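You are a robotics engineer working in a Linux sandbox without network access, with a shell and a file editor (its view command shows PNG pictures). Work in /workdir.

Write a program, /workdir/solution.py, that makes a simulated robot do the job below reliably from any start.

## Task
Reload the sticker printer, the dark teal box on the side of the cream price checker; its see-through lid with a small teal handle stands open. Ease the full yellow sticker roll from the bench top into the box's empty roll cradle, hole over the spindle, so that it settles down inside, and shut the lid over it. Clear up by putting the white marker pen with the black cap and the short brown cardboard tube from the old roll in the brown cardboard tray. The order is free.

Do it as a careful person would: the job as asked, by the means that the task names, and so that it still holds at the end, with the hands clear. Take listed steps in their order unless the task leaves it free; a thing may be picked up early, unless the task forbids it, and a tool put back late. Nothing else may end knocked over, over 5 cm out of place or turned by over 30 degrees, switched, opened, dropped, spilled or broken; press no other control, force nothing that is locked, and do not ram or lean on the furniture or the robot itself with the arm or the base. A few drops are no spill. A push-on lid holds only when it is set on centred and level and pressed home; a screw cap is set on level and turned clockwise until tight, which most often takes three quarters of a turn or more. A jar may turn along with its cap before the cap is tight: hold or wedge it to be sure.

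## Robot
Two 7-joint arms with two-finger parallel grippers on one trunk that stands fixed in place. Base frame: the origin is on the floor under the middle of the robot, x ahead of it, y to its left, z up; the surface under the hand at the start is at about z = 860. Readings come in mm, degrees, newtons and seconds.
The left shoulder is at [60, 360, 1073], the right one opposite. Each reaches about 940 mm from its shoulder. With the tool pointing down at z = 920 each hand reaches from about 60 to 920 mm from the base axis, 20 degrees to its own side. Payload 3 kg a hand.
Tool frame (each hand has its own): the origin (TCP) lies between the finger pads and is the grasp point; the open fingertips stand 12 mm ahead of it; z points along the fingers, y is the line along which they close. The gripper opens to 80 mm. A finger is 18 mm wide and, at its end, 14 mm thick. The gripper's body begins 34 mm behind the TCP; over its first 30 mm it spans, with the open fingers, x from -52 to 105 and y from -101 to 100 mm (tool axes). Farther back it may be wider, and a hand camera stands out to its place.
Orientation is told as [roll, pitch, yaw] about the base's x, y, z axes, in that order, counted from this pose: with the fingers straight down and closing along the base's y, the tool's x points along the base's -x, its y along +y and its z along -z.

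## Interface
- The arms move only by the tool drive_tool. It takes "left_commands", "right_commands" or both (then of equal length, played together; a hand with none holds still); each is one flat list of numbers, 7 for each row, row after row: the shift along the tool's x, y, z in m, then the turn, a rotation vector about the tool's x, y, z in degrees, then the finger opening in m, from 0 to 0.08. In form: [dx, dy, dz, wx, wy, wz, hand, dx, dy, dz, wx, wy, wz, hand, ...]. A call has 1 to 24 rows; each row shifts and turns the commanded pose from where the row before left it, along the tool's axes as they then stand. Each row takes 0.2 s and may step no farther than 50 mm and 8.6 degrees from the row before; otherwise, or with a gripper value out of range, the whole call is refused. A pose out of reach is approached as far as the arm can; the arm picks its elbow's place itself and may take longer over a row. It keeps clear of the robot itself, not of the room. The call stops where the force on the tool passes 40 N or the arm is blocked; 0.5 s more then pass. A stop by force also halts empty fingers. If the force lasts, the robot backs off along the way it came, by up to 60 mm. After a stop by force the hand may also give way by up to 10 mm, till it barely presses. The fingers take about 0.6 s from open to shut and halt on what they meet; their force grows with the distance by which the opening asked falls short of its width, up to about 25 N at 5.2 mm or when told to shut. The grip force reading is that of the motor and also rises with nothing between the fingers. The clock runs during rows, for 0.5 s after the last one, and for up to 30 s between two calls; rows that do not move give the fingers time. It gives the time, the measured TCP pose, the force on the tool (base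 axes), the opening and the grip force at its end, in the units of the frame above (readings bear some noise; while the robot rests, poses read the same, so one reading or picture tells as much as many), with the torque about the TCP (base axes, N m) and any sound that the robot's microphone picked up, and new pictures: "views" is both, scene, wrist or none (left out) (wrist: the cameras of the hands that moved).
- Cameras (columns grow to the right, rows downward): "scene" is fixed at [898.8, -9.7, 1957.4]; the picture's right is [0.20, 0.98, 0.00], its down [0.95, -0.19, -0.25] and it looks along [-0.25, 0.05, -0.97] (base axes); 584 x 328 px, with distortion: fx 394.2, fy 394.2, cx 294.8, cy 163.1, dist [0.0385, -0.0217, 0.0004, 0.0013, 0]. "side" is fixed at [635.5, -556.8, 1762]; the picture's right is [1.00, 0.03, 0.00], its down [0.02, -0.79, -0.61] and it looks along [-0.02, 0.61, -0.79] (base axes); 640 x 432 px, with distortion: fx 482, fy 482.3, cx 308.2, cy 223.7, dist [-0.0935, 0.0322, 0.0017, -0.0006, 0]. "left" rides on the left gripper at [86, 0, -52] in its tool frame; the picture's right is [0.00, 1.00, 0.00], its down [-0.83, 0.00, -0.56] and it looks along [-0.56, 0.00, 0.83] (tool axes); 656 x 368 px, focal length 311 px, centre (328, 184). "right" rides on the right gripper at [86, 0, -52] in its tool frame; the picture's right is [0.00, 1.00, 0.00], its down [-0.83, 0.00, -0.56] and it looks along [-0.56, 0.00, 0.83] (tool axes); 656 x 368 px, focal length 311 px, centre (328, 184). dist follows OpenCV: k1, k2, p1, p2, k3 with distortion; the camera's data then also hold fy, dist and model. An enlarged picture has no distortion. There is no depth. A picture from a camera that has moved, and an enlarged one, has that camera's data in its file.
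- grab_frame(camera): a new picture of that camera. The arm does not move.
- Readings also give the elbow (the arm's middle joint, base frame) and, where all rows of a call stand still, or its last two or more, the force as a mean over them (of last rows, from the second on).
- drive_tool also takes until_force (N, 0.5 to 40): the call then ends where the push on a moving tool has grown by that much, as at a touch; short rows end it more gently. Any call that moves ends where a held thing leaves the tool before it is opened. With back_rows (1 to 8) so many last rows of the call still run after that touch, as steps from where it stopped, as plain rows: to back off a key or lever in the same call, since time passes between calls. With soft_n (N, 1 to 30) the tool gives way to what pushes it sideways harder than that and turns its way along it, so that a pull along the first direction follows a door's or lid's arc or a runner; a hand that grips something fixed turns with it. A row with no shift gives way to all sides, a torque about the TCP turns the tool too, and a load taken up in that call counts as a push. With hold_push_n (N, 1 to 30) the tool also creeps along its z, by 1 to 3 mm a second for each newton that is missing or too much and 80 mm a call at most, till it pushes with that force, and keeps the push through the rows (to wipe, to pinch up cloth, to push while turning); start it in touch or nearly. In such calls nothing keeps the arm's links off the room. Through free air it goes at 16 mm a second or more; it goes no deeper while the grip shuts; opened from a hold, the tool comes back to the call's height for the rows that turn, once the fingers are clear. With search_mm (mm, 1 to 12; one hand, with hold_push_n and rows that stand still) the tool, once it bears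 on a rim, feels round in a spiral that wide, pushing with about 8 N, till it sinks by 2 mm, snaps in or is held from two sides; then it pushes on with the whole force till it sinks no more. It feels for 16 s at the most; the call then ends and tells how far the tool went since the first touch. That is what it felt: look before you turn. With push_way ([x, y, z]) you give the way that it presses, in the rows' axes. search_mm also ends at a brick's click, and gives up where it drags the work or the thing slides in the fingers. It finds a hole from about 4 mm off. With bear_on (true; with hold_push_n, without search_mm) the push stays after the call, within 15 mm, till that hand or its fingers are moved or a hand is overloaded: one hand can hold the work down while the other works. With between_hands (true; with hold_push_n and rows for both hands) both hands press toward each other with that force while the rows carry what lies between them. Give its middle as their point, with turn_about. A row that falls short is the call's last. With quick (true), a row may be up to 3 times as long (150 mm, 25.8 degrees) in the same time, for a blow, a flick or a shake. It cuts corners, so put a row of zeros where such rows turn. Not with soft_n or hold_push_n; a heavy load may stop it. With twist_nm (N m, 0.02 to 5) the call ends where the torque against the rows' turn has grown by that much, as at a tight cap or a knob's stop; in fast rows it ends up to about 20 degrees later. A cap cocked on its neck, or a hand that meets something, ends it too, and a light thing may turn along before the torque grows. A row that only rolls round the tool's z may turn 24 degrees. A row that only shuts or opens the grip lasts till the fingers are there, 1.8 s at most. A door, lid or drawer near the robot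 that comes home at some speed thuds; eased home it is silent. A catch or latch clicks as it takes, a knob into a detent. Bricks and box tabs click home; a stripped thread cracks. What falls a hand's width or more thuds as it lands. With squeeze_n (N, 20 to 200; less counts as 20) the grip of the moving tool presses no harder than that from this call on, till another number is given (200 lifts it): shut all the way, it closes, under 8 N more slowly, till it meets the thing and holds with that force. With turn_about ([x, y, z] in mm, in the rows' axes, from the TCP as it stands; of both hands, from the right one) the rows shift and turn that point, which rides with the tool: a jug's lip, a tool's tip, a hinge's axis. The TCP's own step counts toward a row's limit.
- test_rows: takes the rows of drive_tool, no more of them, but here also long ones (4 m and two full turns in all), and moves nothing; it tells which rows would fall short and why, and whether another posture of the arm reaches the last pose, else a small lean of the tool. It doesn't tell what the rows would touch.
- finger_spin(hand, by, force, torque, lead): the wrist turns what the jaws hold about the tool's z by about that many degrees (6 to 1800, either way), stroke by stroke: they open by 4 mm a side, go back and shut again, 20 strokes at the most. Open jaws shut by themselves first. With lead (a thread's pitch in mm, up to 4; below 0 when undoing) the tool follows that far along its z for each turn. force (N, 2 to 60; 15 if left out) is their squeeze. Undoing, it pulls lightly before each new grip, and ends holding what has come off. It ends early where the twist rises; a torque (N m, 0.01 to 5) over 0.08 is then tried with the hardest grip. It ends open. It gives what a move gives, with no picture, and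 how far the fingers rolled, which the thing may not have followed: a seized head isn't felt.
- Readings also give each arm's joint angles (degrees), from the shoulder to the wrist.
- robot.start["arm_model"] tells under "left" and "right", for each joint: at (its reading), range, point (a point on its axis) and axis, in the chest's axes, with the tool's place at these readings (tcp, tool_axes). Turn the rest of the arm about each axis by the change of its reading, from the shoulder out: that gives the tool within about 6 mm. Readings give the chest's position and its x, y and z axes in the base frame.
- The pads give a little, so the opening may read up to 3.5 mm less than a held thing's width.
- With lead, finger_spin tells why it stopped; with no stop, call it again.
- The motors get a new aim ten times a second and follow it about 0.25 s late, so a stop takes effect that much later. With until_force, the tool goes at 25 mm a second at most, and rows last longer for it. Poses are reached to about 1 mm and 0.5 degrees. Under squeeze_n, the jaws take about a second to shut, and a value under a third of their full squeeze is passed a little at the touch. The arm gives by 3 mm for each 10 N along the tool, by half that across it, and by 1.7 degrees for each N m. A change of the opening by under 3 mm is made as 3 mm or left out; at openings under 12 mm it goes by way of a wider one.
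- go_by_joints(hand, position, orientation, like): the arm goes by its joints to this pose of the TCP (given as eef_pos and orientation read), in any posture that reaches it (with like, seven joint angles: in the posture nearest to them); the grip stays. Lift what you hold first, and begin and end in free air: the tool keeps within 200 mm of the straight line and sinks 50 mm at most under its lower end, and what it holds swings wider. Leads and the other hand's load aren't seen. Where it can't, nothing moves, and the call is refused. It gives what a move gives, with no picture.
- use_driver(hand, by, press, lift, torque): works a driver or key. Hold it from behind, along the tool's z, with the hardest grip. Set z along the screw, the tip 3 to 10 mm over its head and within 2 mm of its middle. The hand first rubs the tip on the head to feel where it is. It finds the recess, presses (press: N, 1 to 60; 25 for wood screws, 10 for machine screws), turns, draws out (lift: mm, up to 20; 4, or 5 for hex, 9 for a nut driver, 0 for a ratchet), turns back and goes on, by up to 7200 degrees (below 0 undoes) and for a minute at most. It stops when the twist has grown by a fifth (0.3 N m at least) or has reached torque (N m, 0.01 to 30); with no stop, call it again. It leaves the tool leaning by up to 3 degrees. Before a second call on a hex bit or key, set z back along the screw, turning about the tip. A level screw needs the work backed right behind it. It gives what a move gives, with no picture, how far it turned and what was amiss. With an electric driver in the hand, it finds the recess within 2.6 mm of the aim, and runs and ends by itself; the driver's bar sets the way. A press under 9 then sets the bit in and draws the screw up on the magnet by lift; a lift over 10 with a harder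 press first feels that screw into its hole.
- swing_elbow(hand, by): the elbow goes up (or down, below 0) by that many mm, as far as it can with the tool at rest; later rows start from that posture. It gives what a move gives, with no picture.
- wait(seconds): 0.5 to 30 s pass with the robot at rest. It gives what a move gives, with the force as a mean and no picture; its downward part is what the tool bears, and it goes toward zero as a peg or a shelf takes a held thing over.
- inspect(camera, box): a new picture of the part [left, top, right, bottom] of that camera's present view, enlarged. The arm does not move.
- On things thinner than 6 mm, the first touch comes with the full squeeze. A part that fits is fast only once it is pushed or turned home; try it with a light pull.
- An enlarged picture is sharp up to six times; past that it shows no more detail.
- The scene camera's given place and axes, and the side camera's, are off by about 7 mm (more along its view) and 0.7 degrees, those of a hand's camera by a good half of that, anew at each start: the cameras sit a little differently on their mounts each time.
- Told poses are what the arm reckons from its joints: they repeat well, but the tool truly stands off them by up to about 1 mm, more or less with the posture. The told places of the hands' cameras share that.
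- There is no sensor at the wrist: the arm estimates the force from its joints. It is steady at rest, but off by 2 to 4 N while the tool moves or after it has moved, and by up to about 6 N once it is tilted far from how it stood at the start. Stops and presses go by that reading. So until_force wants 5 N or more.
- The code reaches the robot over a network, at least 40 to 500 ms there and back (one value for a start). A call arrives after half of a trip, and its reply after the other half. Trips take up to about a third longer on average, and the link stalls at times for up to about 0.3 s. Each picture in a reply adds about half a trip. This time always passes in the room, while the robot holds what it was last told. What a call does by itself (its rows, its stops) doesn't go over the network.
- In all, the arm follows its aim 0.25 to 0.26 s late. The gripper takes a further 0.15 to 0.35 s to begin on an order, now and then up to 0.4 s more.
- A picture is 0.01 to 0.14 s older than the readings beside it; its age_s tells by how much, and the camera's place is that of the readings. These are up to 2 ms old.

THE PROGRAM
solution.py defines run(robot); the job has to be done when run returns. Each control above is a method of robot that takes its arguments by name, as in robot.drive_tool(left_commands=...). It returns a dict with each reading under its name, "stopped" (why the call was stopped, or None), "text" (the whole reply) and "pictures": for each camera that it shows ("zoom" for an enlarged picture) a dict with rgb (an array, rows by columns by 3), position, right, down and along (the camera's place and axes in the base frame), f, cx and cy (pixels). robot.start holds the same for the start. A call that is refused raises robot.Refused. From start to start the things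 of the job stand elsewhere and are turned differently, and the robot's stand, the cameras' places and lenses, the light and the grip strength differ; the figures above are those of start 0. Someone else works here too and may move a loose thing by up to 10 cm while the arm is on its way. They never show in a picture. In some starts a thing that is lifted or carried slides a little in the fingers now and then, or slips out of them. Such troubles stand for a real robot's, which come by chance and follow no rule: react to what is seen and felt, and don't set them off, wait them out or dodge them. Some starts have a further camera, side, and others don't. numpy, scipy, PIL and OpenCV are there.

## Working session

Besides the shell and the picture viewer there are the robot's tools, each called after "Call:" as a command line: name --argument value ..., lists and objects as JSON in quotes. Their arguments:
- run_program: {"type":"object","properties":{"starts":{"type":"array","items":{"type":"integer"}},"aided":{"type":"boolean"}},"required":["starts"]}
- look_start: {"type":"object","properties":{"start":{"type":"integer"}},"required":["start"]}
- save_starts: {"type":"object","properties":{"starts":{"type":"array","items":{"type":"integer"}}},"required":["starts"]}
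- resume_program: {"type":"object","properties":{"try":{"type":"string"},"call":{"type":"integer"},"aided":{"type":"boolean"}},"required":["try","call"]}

Start 0 reads:
time_s: 0.0
left_eef_pos: [600.8, 308.4, 1175.4]
left_orientation: [0.0, 0.0, -0.1]
left_contact_force: [0.0, 0.0, 0.0]
left_ft_torque: [0.0, 0.0, 0.0]
left_finger_gap: 79.9
left_gripper_force: 0.1
left_joint angles: [5.4, -3.6, 0.0, 107.4, 0.0, 76.2, 5.4]
left_elbow: [122.2, 354.0, 1394.0]
right_eef_pos: [555.7, -243.2, 1218.9]
right_orientation: [0.0, 0.0, 0.0]
right_contact_force: [0.0, 0.0, 0.0]
right_ft_torque: [0.0, 0.0, 0.0]
right_finger_gap: 79.9
right_gripper_force: 0.1
right_joint angles: [7.1, -9.5, 5.6, 107.5, 0.9, 81.9, 12.5]
right_elbow: [87.8, -348.0, 1398.1]
chest position: [-0.1, 0.1, 1072.8]
chest axes: [[1.0, -0.0004, 0.0], [0.0004, 1.0, 0.0], [0.0, 0.0, 1.0]]
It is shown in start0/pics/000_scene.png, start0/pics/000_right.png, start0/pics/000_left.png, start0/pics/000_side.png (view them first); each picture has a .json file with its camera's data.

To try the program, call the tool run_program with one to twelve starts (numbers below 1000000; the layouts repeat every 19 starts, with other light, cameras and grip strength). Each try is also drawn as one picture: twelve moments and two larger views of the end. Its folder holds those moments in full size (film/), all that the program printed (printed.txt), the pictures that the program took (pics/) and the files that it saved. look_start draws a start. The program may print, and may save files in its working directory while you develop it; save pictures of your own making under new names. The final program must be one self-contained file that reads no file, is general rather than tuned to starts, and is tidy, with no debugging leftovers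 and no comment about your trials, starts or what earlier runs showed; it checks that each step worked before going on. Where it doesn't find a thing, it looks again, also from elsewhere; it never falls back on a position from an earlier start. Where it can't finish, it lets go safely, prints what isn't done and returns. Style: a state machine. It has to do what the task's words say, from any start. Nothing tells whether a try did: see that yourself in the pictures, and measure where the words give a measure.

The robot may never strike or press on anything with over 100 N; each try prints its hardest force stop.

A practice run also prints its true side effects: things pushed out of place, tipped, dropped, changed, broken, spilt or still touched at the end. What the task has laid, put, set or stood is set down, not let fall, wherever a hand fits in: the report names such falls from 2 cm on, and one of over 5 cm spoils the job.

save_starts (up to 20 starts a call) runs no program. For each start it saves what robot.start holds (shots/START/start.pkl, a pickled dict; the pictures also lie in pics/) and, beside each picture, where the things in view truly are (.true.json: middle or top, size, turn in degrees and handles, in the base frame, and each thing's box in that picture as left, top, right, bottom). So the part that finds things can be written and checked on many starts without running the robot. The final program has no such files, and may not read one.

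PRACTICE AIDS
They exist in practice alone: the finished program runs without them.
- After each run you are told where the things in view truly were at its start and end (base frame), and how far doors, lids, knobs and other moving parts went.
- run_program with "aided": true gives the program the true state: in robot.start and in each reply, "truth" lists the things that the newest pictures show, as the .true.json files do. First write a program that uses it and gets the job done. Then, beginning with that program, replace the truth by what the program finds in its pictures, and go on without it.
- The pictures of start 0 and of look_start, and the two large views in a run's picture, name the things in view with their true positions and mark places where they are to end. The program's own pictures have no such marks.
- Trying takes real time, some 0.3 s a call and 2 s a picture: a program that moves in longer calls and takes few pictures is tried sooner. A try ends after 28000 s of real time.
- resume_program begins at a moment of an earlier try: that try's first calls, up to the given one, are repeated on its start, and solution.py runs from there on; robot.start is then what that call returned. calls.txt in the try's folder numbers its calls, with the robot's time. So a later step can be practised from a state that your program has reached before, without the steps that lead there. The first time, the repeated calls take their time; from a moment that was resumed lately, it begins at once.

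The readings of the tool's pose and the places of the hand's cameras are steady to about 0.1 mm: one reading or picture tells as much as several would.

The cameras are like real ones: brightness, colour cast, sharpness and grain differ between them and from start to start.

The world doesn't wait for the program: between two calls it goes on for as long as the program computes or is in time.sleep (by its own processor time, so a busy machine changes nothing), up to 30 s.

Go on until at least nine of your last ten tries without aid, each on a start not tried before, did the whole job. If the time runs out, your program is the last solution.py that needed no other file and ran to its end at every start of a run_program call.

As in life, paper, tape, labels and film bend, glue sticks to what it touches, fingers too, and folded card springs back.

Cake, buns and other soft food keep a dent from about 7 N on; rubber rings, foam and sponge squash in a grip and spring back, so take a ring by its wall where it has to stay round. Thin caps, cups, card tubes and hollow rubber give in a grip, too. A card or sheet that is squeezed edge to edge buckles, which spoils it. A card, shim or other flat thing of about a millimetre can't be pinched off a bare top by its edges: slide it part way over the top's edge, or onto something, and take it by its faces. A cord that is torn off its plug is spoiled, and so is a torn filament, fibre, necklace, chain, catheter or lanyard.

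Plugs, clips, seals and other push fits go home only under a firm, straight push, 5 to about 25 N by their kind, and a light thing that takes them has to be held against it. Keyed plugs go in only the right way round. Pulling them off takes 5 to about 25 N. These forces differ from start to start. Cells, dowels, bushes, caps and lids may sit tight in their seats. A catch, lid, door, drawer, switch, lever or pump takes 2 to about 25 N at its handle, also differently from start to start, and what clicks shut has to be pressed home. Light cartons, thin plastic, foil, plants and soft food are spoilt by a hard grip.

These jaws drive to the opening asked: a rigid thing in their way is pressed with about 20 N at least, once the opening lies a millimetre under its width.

```bash
cd /workdir; ls -laR . | head -50; cat start0/pics/*.json; nproc; free -g; python3 -c "import cv2, numpy, scipy; print(cv2.__version__, numpy.__version__, scipy.__version__)"; pip list 2>/dev/null
```

```text
.:
total 16
drwxr-xr-x  4 agent agent 4096 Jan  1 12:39 .
drwxr-xr-x 22 root  root  4096 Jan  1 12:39 ..
drwxr-xr-x  2 agent agent 4096 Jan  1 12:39 pics
drwxr-xr-x  3 agent agent 4096 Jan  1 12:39 start0

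./pics:
total 8
drwxr-xr-x 2 agent agent 4096 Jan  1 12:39 .
drwxr-xr-x 4 agent agent 4096 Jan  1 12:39 ..

./start0:
total 12
drwxr-xr-x 3 agent agent 4096 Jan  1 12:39 .
drwxr-xr-x 4 agent agent 4096 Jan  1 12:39 ..
drwxr-xr-x 2 agent agent 4096 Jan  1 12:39 pics

./start0/pics:
total 1460
drwxr-xr-x 2 agent agent   4096 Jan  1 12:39 .
drwxr-xr-x 3 agent agent   4096 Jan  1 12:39 ..
-rw-r--r-- 1 agent agent    193 Jan  1  1970 000_left.json
-rw-r--r-- 1 agent agent 379628 Jan  1  1970 000_left.png
-rw-r--r-- 1 agent agent    195 Jan  1  1970 000_right.json
-rw-r--r-- 1 agent agent 446860 Jan  1  1970 000_right.png
-rw-r--r-- 1 agent agent    272 Jan  1  1970 000_scene.json
-rw-r--r-- 1 agent agent 300161 Jan  1  1970 000_scene.png
-rw-r--r-- 1 agent agent    275 Jan  1  1970 000_side.json
-rw-r--r-- 1 agent agent 335821 Jan  1  1970 000_side.png
{"position": [514.5, 307.8, 1227.6], "right": [0.0037, 1.0, -0.0005], "down": [0.827, -0.0028, 0.5622], "along": [0.5622, -0.0026, -0.827], "f": 310.8, "cx": 328.0, "cy": 184.0, "age_s": 0.049}{"position": [470.0, -243.9, 1270.8], "right": [0.0015, 1.0, -0.0005], "down": [0.827, -0.0009, 0.5622], "along": [0.5622, -0.0012, -0.8271], "f": 310.8, "cx": 328.0, "cy": 184.0, "age_s": 0.038}{"position": [898.8, -9.7, 1957.4], "right": [0.2003, 0.9797, 0.0], "down": [0.9477, -0.1937, -0.2537], "along": [-0.2486, 0.0508, -0.9673], "f": 394.2, "cx": 294.8, "cy": 163.1, "fy": 394.2, "dist": [0.0385, -0.0217, 0.0004, 0.0013, 0], "model": "radial", "age_s": 0.086}{"position": [635.5, -556.8, 1762.0], "right": [0.9997, 0.0261, 0.0], "down": [0.0208, -0.7939, -0.6076], "along": [-0.0159, 0.6074, -0.7942], "f": 482.0, "cx": 308.2, "cy": 223.7, "fy": 482.3, "dist": [-0.0935, 0.0322, 0.0017, -0.0006, 0], "model": "radial", "age_s": 0.042}2
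               total        used        free      shared  buff/cache   available
Mem:               3           0           3           0           0           3
Swap:              0           0           0
4.12.0 2.3.5 1.16.1
```

View /workdir/start0/pics/000_scene.png

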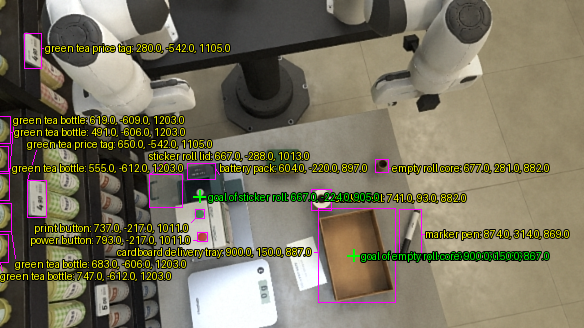

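View /workdir/start0/pics/000_side.png

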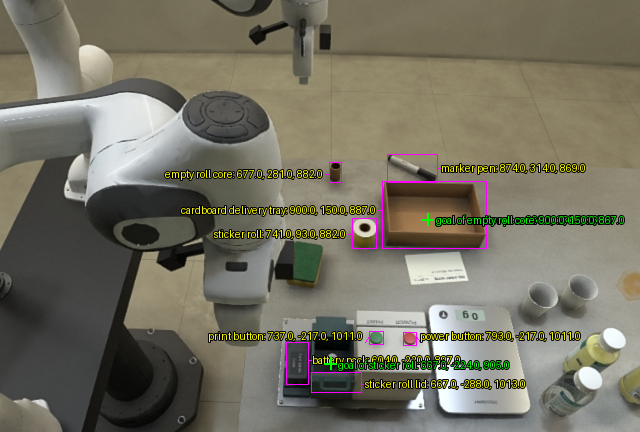

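View /workdir/start0/pics/000_left.png

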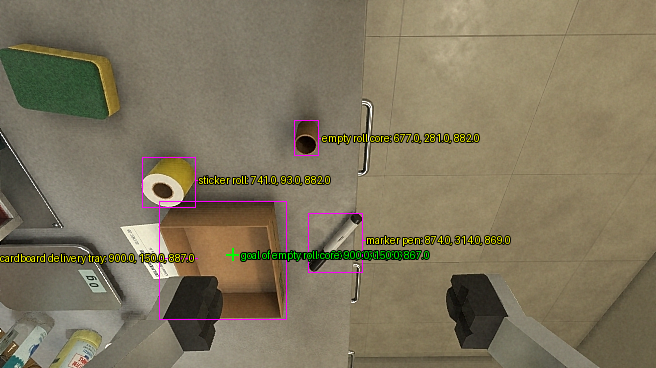

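View /workdir/start0/pics/000_right.png

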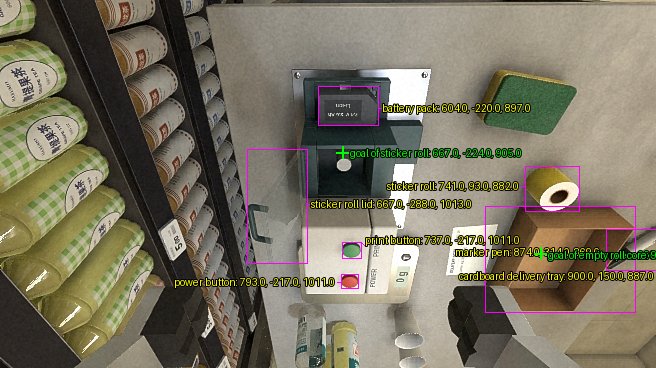

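Call:
save_starts --starts '[0,1,2,3,4,5,6,7,8,9,10,11,12,13,14,15,16,17,18]'

```text
shots/0: start.pkl, pics/000_scene.true.json, pics/000_right.true.json, pics/000_left.true.json, pics/000_side.true.json
shots/1: start.pkl, pics/000_scene.true.json, pics/000_right.true.json, pics/000_left.true.json, pics/000_side.true.json
shots/2: start.pkl, pics/000_scene.true.json, pics/000_right.true.json, pics/000_left.true.json, pics/000_side.true.json
shots/3: start.pkl, pics/000_scene.true.json, pics/000_right.true.json, pics/000_left.true.json, pics/000_side.true.json
shots/4: start.pkl, pics/000_scene.true.json, pics/000_right.true.json, pics/000_left.true.json, pics/000_side.true.json
shots/5: start.pkl, pics/000_scene.true.json, pics/000_right.true.json, pics/000_left.true.json, pics/000_side.true.json
shots/6: start.pkl, pics/000_scene.true.json, pics/000_right.true.json, pics/000_left.true.json, pics/000_side.true.json
shots/7: start.pkl, pics/000_scene.true.json, pics/000_right.true.json, pics/000_left.true.json, pics/000_side.true.json
shots/8: start.pkl, pics/000_scene.true.json, pics/000_right.true.json, pics/000_left.true.json, pics/000_side.true.json
shots/9: start.pkl, pics/000_scene.true.json, pics/000_right.true.json, pics/000_left.true.json, pics/000_side.true.json
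shots/10: start.pkl, pics/000_scene.true.json, pics/000_right.true.json, pics/000_left.true.json, pics/000_side.true.json
shots/11: start.pkl, pics/000_scene.true.json, pics/000_right.true.json, pics/000_left.true.json, pics/000_side.true.json
shots/12: start.pkl, pics/000_scene.true.json, pics/000_right.true.json, pics/000_left.true.json, pics/000_side.true.json
shots/13: start.pkl, pics/000_scene.true.json, pics/000_right.true.json, pics/000_left.true.json, pics/000_side.true.json
shots/14: start.pkl, pics/000_scene.true.json, pics/000_right.true.json, pics/000_left.true.json, pics/000_side.true.json
shots/15: start.pkl, pics/000_scene.true.json, pics/000_right.true.json, pics/000_left.true.json, pics/000_side.true.json
shots/16: start.pkl, pics/000_scene.true.json, pics/000_right.true.json, pics/000_left.true.json, pics/000_side.true.json
shots/17: start.pkl, pics/000_scene.true.json, pics/000_right.true.json, pics/000_left.true.json, pics/000_side.true.json
shots/18: start.pkl, pics/000_scene.true.json, pics/000_right.true.json, pics/000_left.true.json, pics/000_side.true.json
```

```bash
cd /workdir; ls shots/0 shots/0/pics shots/1/pics; cat shots/0/pics/000_right.true.json; echo; cat shots/0/pics/000_scene.true.json; python3 -c "
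import pickle
s=pickle.load(open('shots/0/start.pkl','rb'))
for k,v in s.items():
    if k=='pictures':
        for c,p in v.items(): print(c,{a:(b if a!='rgb' else b.shape) for a,b in p.items()})
    else: print(k,repr(v))
"
```

```text
shots/0:
pics
start.pkl

shots/0/pics:
000_left.json
000_left.png
000_left.true.json
000_right.json
000_right.png
000_right.true.json
000_scene.json
000_scene.png
000_scene.true.json
000_side.json
000_side.png
000_side.true.json

shots/1/pics:
000_left.json
000_left.png
000_left.true.json
000_right.json
000_right.png
000_right.true.json
000_scene.json
000_scene.png
000_scene.true.json
000_side.json
000_side.png
000_side.true.json
{"time_s": 0.0, "things": [{"name": "sticker roll", "centre": [741.0, 93.0, 882.0], "size": [52.0, 52.0, 44.0], "yaw": 124.0, "tilt": 0, "foot_top_z": [860.0, 904.0], "box": [525, 166, 579, 211]}, {"name": "sticker roll bay", "top": [667.0, -224.0, 905.0], "size": [65.0, 66.0], "yaw": 180.0}, {"name": "sticker roll lid", "centre": [667.0, -288.0, 1013.0], "handles": [[667.0, -317.0, 1044.0]], "moves": "turns", "axis": [1.0, 0.0, 0.0], "pivot": [668.0, -273.0, 959.0], "now": 105.0, "shut_open": [0.0, 105.0], "box": [247, 149, 307, 263]}, {"name": "marker pen", "centre": [874.0, 314.0, 869.0], "size": [135.0, 20.0, 18.0], "yaw": -33.0, "tilt": 0, "foot_top_z": [860.0, 878.0], "box": [606, 229, 656, 270]}, {"name": "cardboard delivery tray", "centre": [900.0, 150.0, 887.0], "size": [215.0, 150.0, 55.0], "yaw": 180.0, "tilt": 0, "foot_top_z": [860.0, 915.0], "box": [485, 206, 635, 312]}, {"name": "empty roll core", "centre": [677.0, 281.0, 882.0], "size": [27.0, 27.0, 44.0], "yaw": -95.0, "tilt": 0, "foot_top_z": [860.0, 904.0]}, {"name": "print button", "centre": [737.0, -217.0, 1011.0], "handles": [[737.0, -217.0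, 1015.0]], "moves": "slides", "axis": [0.0, 0.0, -1.0], "now": -0.0, "shut_open": [0.0, 3.0], "box": [342, 242, 361, 258]}, {"name": "power button", "centre": [793.0, -217.0, 1011.0], "handles": [[793.0, -217.0, 1015.0]], "moves": "slides", "axis": [0.0, 0.0, -1.0], "now": -0.0, "shut_open": [0.0, 3.0], "box": [341, 274, 358, 288]}, {"name": "battery pack", "centre": [604.0, -220.0, 897.0], "size": [38.0, 70.0, 34.0], "yaw": 180.0, "tilt": 0, "foot_top_z": [880.0, 914.0], "box": [318, 86, 378, 125]}, {"name": "green tea price tag", "centre": [650.0, -542.0, 1105.0], "size": [78.0, 39.0, 7.0], "yaw": 180.0, "tilt": 76, "foot_top_z": [1085.0, 1125.0]}, {"name": "green tea bottle", "centre": [491.0, -606.0, 1203.0], "size": [58.0, 56.0, 146.0], "yaw": -166.0, "tilt": 0, "foot_top_z": [1130.0, 1276.0]}, {"name": "green tea bottle", "centre": [555.0, -612.0, 1203.0], "size": [58.0, 56.0, 146.0], "yaw": 165.0, "tilt": 0, "foot_top_z": [1130.0, 1276.0]}, {"name": "green tea bottle", "centre": [619.0, -609.0, 1203.0], "size": [58.0, 56.0, 146.0], "yaw": -172.0, "tilt": 0, "foot_top_z": [1130.0, 1276.0]}, {"name": "green tea bottle", "centre": [683.0, -606.0, 1203.0], "size": [58.0, 56.0, 146.0], "yaw": 148.0, "tilt": 0, "foot_top_z": [1130.0, 1276.0]}, {"name": "green tea bottle", "centre": [747.0, -612.0, 1203.0], "size": [58.0, 56.0, 146.0], "yaw": 170.0, "tilt": 0, "foot_top_z": [1130.0, 1276.0]}, {"name": "green tea price tag", "centre": [280.0, -542.0, 1105.0], "size": [78.0, 39.0, 7.0], "yaw": 180.0, "tilt": 76, "foot_top_z": [1085.0, 1125.0]}]}
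{"time_s": 0.0, "things": [{"name": "sticker roll", "centre": [741.0, 93.0, 882.0], "size": [52.0, 52.0, 44.0], "yaw": 124.0, "tilt": 0, "foot_top_z": [860.0, 904.0], "box": [311, 189, 331, 210]}, {"name": "sticker roll bay", "top": [667.0, -224.0, 905.0], "size": [65.0, 66.0], "yaw": 180.0}, {"name": "sticker roll lid", "centre": [667.0, -288.0, 1013.0], "handles": [[667.0, -317.0, 1044.0]], "moves": "turns", "axis": [1.0, 0.0, 0.0], "pivot": [668.0, -273.0, 959.0], "now": 105.0, "shut_open": [0.0, 105.0], "box": [149, 174, 182, 207]}, {"name": "marker pen", "centre": [874.0, 314.0, 869.0], "size": [135.0, 20.0, 18.0], "yaw": -33.0, "tilt": 0, "foot_top_z": [860.0, 878.0], "box": [399, 209, 421, 258]}, {"name": "cardboard delivery tray", "centre": [900.0, 150.0, 887.0], "size": [215.0, 150.0, 55.0], "yaw": 180.0, "tilt": 0, "foot_top_z": [860.0, 915.0], "box": [318, 208, 395, 302]}, {"name": "empty roll core", "centre": [677.0, 281.0, 882.0], "size": [27.0, 27.0, 44.0], "yaw": -95.0, "tilt": 0, "foot_top_z": [860.0, 904.0], "box": [375, 159, 388, 172]}, {"name": "print button", "centre": [737.0, -217.0, 1011.0], "handles": [[737.0, -217.0, 1015.0]], "moves": "slides", "axis": [0.0, 0.0, -1.0], "now": -0.0, "shut_open": [0.0, 3.0], "box": [195, 209, 204, 218]}, {"name": "power button", "centre": [793.0, -217.0, 1011.0], "handles": [[793.0, -217.0, 1015.0]], "moves": "slides", "axis": [0.0, 0.0, -1.0], "now": -0.0, "shut_open": [0.0, 3.0], "box": [197, 232, 207, 241]}, {"name": "battery pack", "centre": [604.0, -220.0, 897.0], "size": [38.0, 70.0, 34.0], "yaw": 180.0, "tilt": 0, "foot_top_z": [880.0, 914.0], "box": [187, 163, 215, 179]}, {"name": "green tea price tag", "centre": [650.0, -542.0, 1105.0], "size": [78.0, 39.0, 7.0], "yaw": 180.0, "tilt": 76, "foot_top_z": [1085.0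, 1125.0], "box": [27, 180, 46, 217]}, {"name": "green tea bottle", "centre": [491.0, -606.0, 1203.0], "size": [58.0, 56.0, 146.0], "yaw": -166.0, "tilt": 0, "foot_top_z": [1130.0, 1276.0], "box": [-4, 116, 10, 143]}, {"name": "green tea bottle", "centre": [555.0, -612.0, 1203.0], "size": [58.0, 56.0, 146.0], "yaw": 165.0, "tilt": 0, "foot_top_z": [1130.0, 1276.0], "box": [-4, 146, 8, 171]}, {"name": "green tea bottle", "centre": [619.0, -609.0, 1203.0], "size": [58.0, 56.0, 146.0], "yaw": -172.0, "tilt": 0, "foot_top_z": [1130.0, 1276.0], "box": [-4, 173, 9, 200]}, {"name": "green tea bottle", "centre": [683.0, -606.0, 1203.0], "size": [58.0, 56.0, 146.0], "yaw": 148.0, "tilt": 0, "foot_top_z": [1130.0, 1276.0], "box": [-4, 203, 11, 231]}, {"name": "green tea bottle", "centre": [747.0, -612.0, 1203.0], "size": [58.0, 56.0, 146.0], "yaw": 170.0, "tilt": 0, "foot_top_z": [1130.0, 1276.0], "box": [-4, 234, 8, 262]}, {"name": "green tea price tag", "centre": [280.0, -542.0, 1105.0], "size": [78.0, 39.0, 7.0], "yaw": 180.0, "tilt": 76, "foot_top_z": [1085.0, 1125.0], "box": [24, 33, 41, 68]}]}stopped None
text 'time_s: 0.0\nleft_eef_pos: [600.8, 308.4, 1175.4]\nleft_orientation: [0.0, 0.0, -0.1]\nleft_contact_force: [0.0, 0.0, 0.0]\nleft_ft_torque: [0.0, 0.0, 0.0]\nleft_finger_gap: 79.9\nleft_gripper_force: 0.1\nleft_joint angles: [5.4, -3.6, 0.0, 107.4, 0.0, 76.2, 5.4]\nleft_elbow: [122.2, 354.0, 1394.0]\nright_eef_pos: [555.7, -243.2, 1218.9]\nright_orientation: [0.0, 0.0, 0.0]\nright_contact_force: [0.0, 0.0, 0.0]\nright_ft_torque: [0.0, 0.0, 0.0]\nright_finger_gap: 79.9\nright_gripper_force: 0.1\nright_joint angles: [7.1, -9.5, 5.6, 107.5, 0.9, 81.9, 12.5]\nright_elbow: [87.8, -348.0, 1398.1]\nchest position: [-0.1, 0.1, 1072.8]\nchest axes: [[1.0, -0.0004, 0.0], [0.0004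, 1.0, 0.0], [0.0, 0.0, 1.0]]'
time_s 0.0
left_eef_pos [600.8, 308.4, 1175.4]
left_orientation [0.0, 0.0, -0.1]
left_contact_force [0.0, 0.0, 0.0]
left_ft_torque [0.0, 0.0, 0.0]
left_finger_gap 79.9
left_gripper_force 0.1
left_joint angles [5.4, -3.6, 0.0, 107.4, 0.0, 76.2, 5.4]
left_elbow [122.2, 354.0, 1394.0]
right_eef_pos [555.7, -243.2, 1218.9]
right_orientation [0.0, 0.0, 0.0]
right_contact_force [0.0, 0.0, 0.0]
right_ft_torque [0.0, 0.0, 0.0]
right_finger_gap 79.9
right_gripper_force 0.1
right_joint angles [7.1, -9.5, 5.6, 107.5, 0.9, 81.9, 12.5]
right_elbow [87.8, -348.0, 1398.1]
chest position [-0.1, 0.1, 1072.8]
chest axes [[1.0, -0.0004, 0.0], [0.0004, 1.0, 0.0], [0.0, 0.0, 1.0]]
scene {'position': array([ 898.8,   -9.7, 1957.4]), 'right': array([0.2003, 0.9797, 0.    ]), 'down': array([ 0.9477, -0.1937, -0.2537]), 'along': array([-0.2486,  0.0508, -0.9673]), 'f': 394.2, 'cx': 294.8, 'cy': 163.1, 'fy': 394.2, 'dist': array([ 0.0385, -0.0217,  0.0004,  0.0013,  0.    ]), 'model': 'radial', 'age_s': 0.086, 'rgb': (328, 584, 3)}
right {'position': array([ 470. , -243.9, 1270.8]), 'right': array([ 1.5e-03,  1.0e+00, -5.0e-04]), 'down': array([ 0.827 , -0.0009,  0.5622]), 'along': array([ 0.5622, -0.0012, -0.8271]), 'f': 310.8, 'cx': 328.0, 'cy': 184.0, 'age_s': 0.038, 'rgb': (368, 656, 3)}
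left {'position': array([ 514.5,  307.8, 1227.6]), 'right': array([ 3.7e-03,  1.0e+00, -5.0e-04]), 'down': array([ 0.827 , -0.0028,  0.5622]), 'along': array([ 0.5622, -0.0026, -0.827 ]), 'f': 310.8, 'cx': 328.0, 'cy': 184.0, 'age_s': 0.049, 'rgb': (368, 656, 3)}
side {'position': array([ 635.5, -556.8, 1762. ]), 'right': array([0.9997, 0.0261, 0.    ]), 'down': array([ 0.0208, -0.7939, -0.6076]), 'along': array([-0.0159,  0.6074, -0.7942]), 'f': 482.0, 'cx': 308.2, 'cy': 223.7, 'fy': 482.3, 'dist': array([-0.0935,  0.0322,  0.0017, -0.0006,  0.    ]), 'model': 'radial', 'age_s': 0.042, 'rgb': (432, 640, 3)}
arm_model {'left': {'at': [5.42, -3.59, 0.0, 107.36, 0.01, 76.23, 5.35], 'range': [[-164.0, 164.0], [-99.0, 99.0], [-164.0, 164.0], [6.0, 174.0], [-164.0, 164.0], [-33.0, 179.0], [-209.0, 119.0]], 'point': [[60.0, 360.0, 0.0], [60.0, 360.0, 0.0], [40.3, 361.9, 315.4], [122.3, 354.1, 320.5], [513.1, 317.0, 309.3], [513.1, 317.0, 309.3], [600.7, 308.6, 202.2]], 'axis': [[0.0, 0.0, -1.0], [0.0945, 0.9955, 0.0], [0.0623, -0.0059, -0.998], [0.0946, 0.9955, 0.0], [-0.9669, 0.0918, 0.2381], [0.0945, 0.9955, -0.0001], [0.0001, 0.0001, 1.0]], 'slides': [False, False, False, False, False, False, False], 'tcp': [600.7, 308.6, 102.2], 'tool_axes': [[-1.0, 0.0013, 0.0001], [0.0013, 1.0, -0.0001], [-0.0001, -0.0001, -1.0]]}, 'right': {'at': [7.1, -9.46, 5.64, 107.48, 0.92, 81.94, 12.49], 'range': [[-164.0, 164.0], [-99.0, 99.0], [-164.0, 164.0], [6.0, 174.0], [-164.0, 164.0], [-33.0, 179.0], [-209.0, 119.0]], 'point': [[60.0, -360.0, 0.0], [60.0, -360.0, 0.0], [8.5, -366.4, 311.7], [87.8, -348.4, 325.2], [470.0, -262.0, 353.0], [470.0, -262.0, 353.0], [555.9, -242.9, 246.0]], 'axis': [[0.0, 0.0, 1.0], [-0.1236, 0.9923, 0.0], [-0.163, -0.0203, 0.9864], [-0.2192, 0.9755, -0.0161], [0.9665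, 0.2149, -0.1403], [-0.2171, 0.9762, -0.0002], [0.0, -0.0002, -1.0]], 'slides': [False, False, False, False, False, False, False], 'tcp': [555.9, -243.0, 146.0], 'tool_axes': [[-1.0, -0.0008, 0.0], [-0.0008, 1.0, -0.0002], [0.0, -0.0002, -1.0]]}}
```

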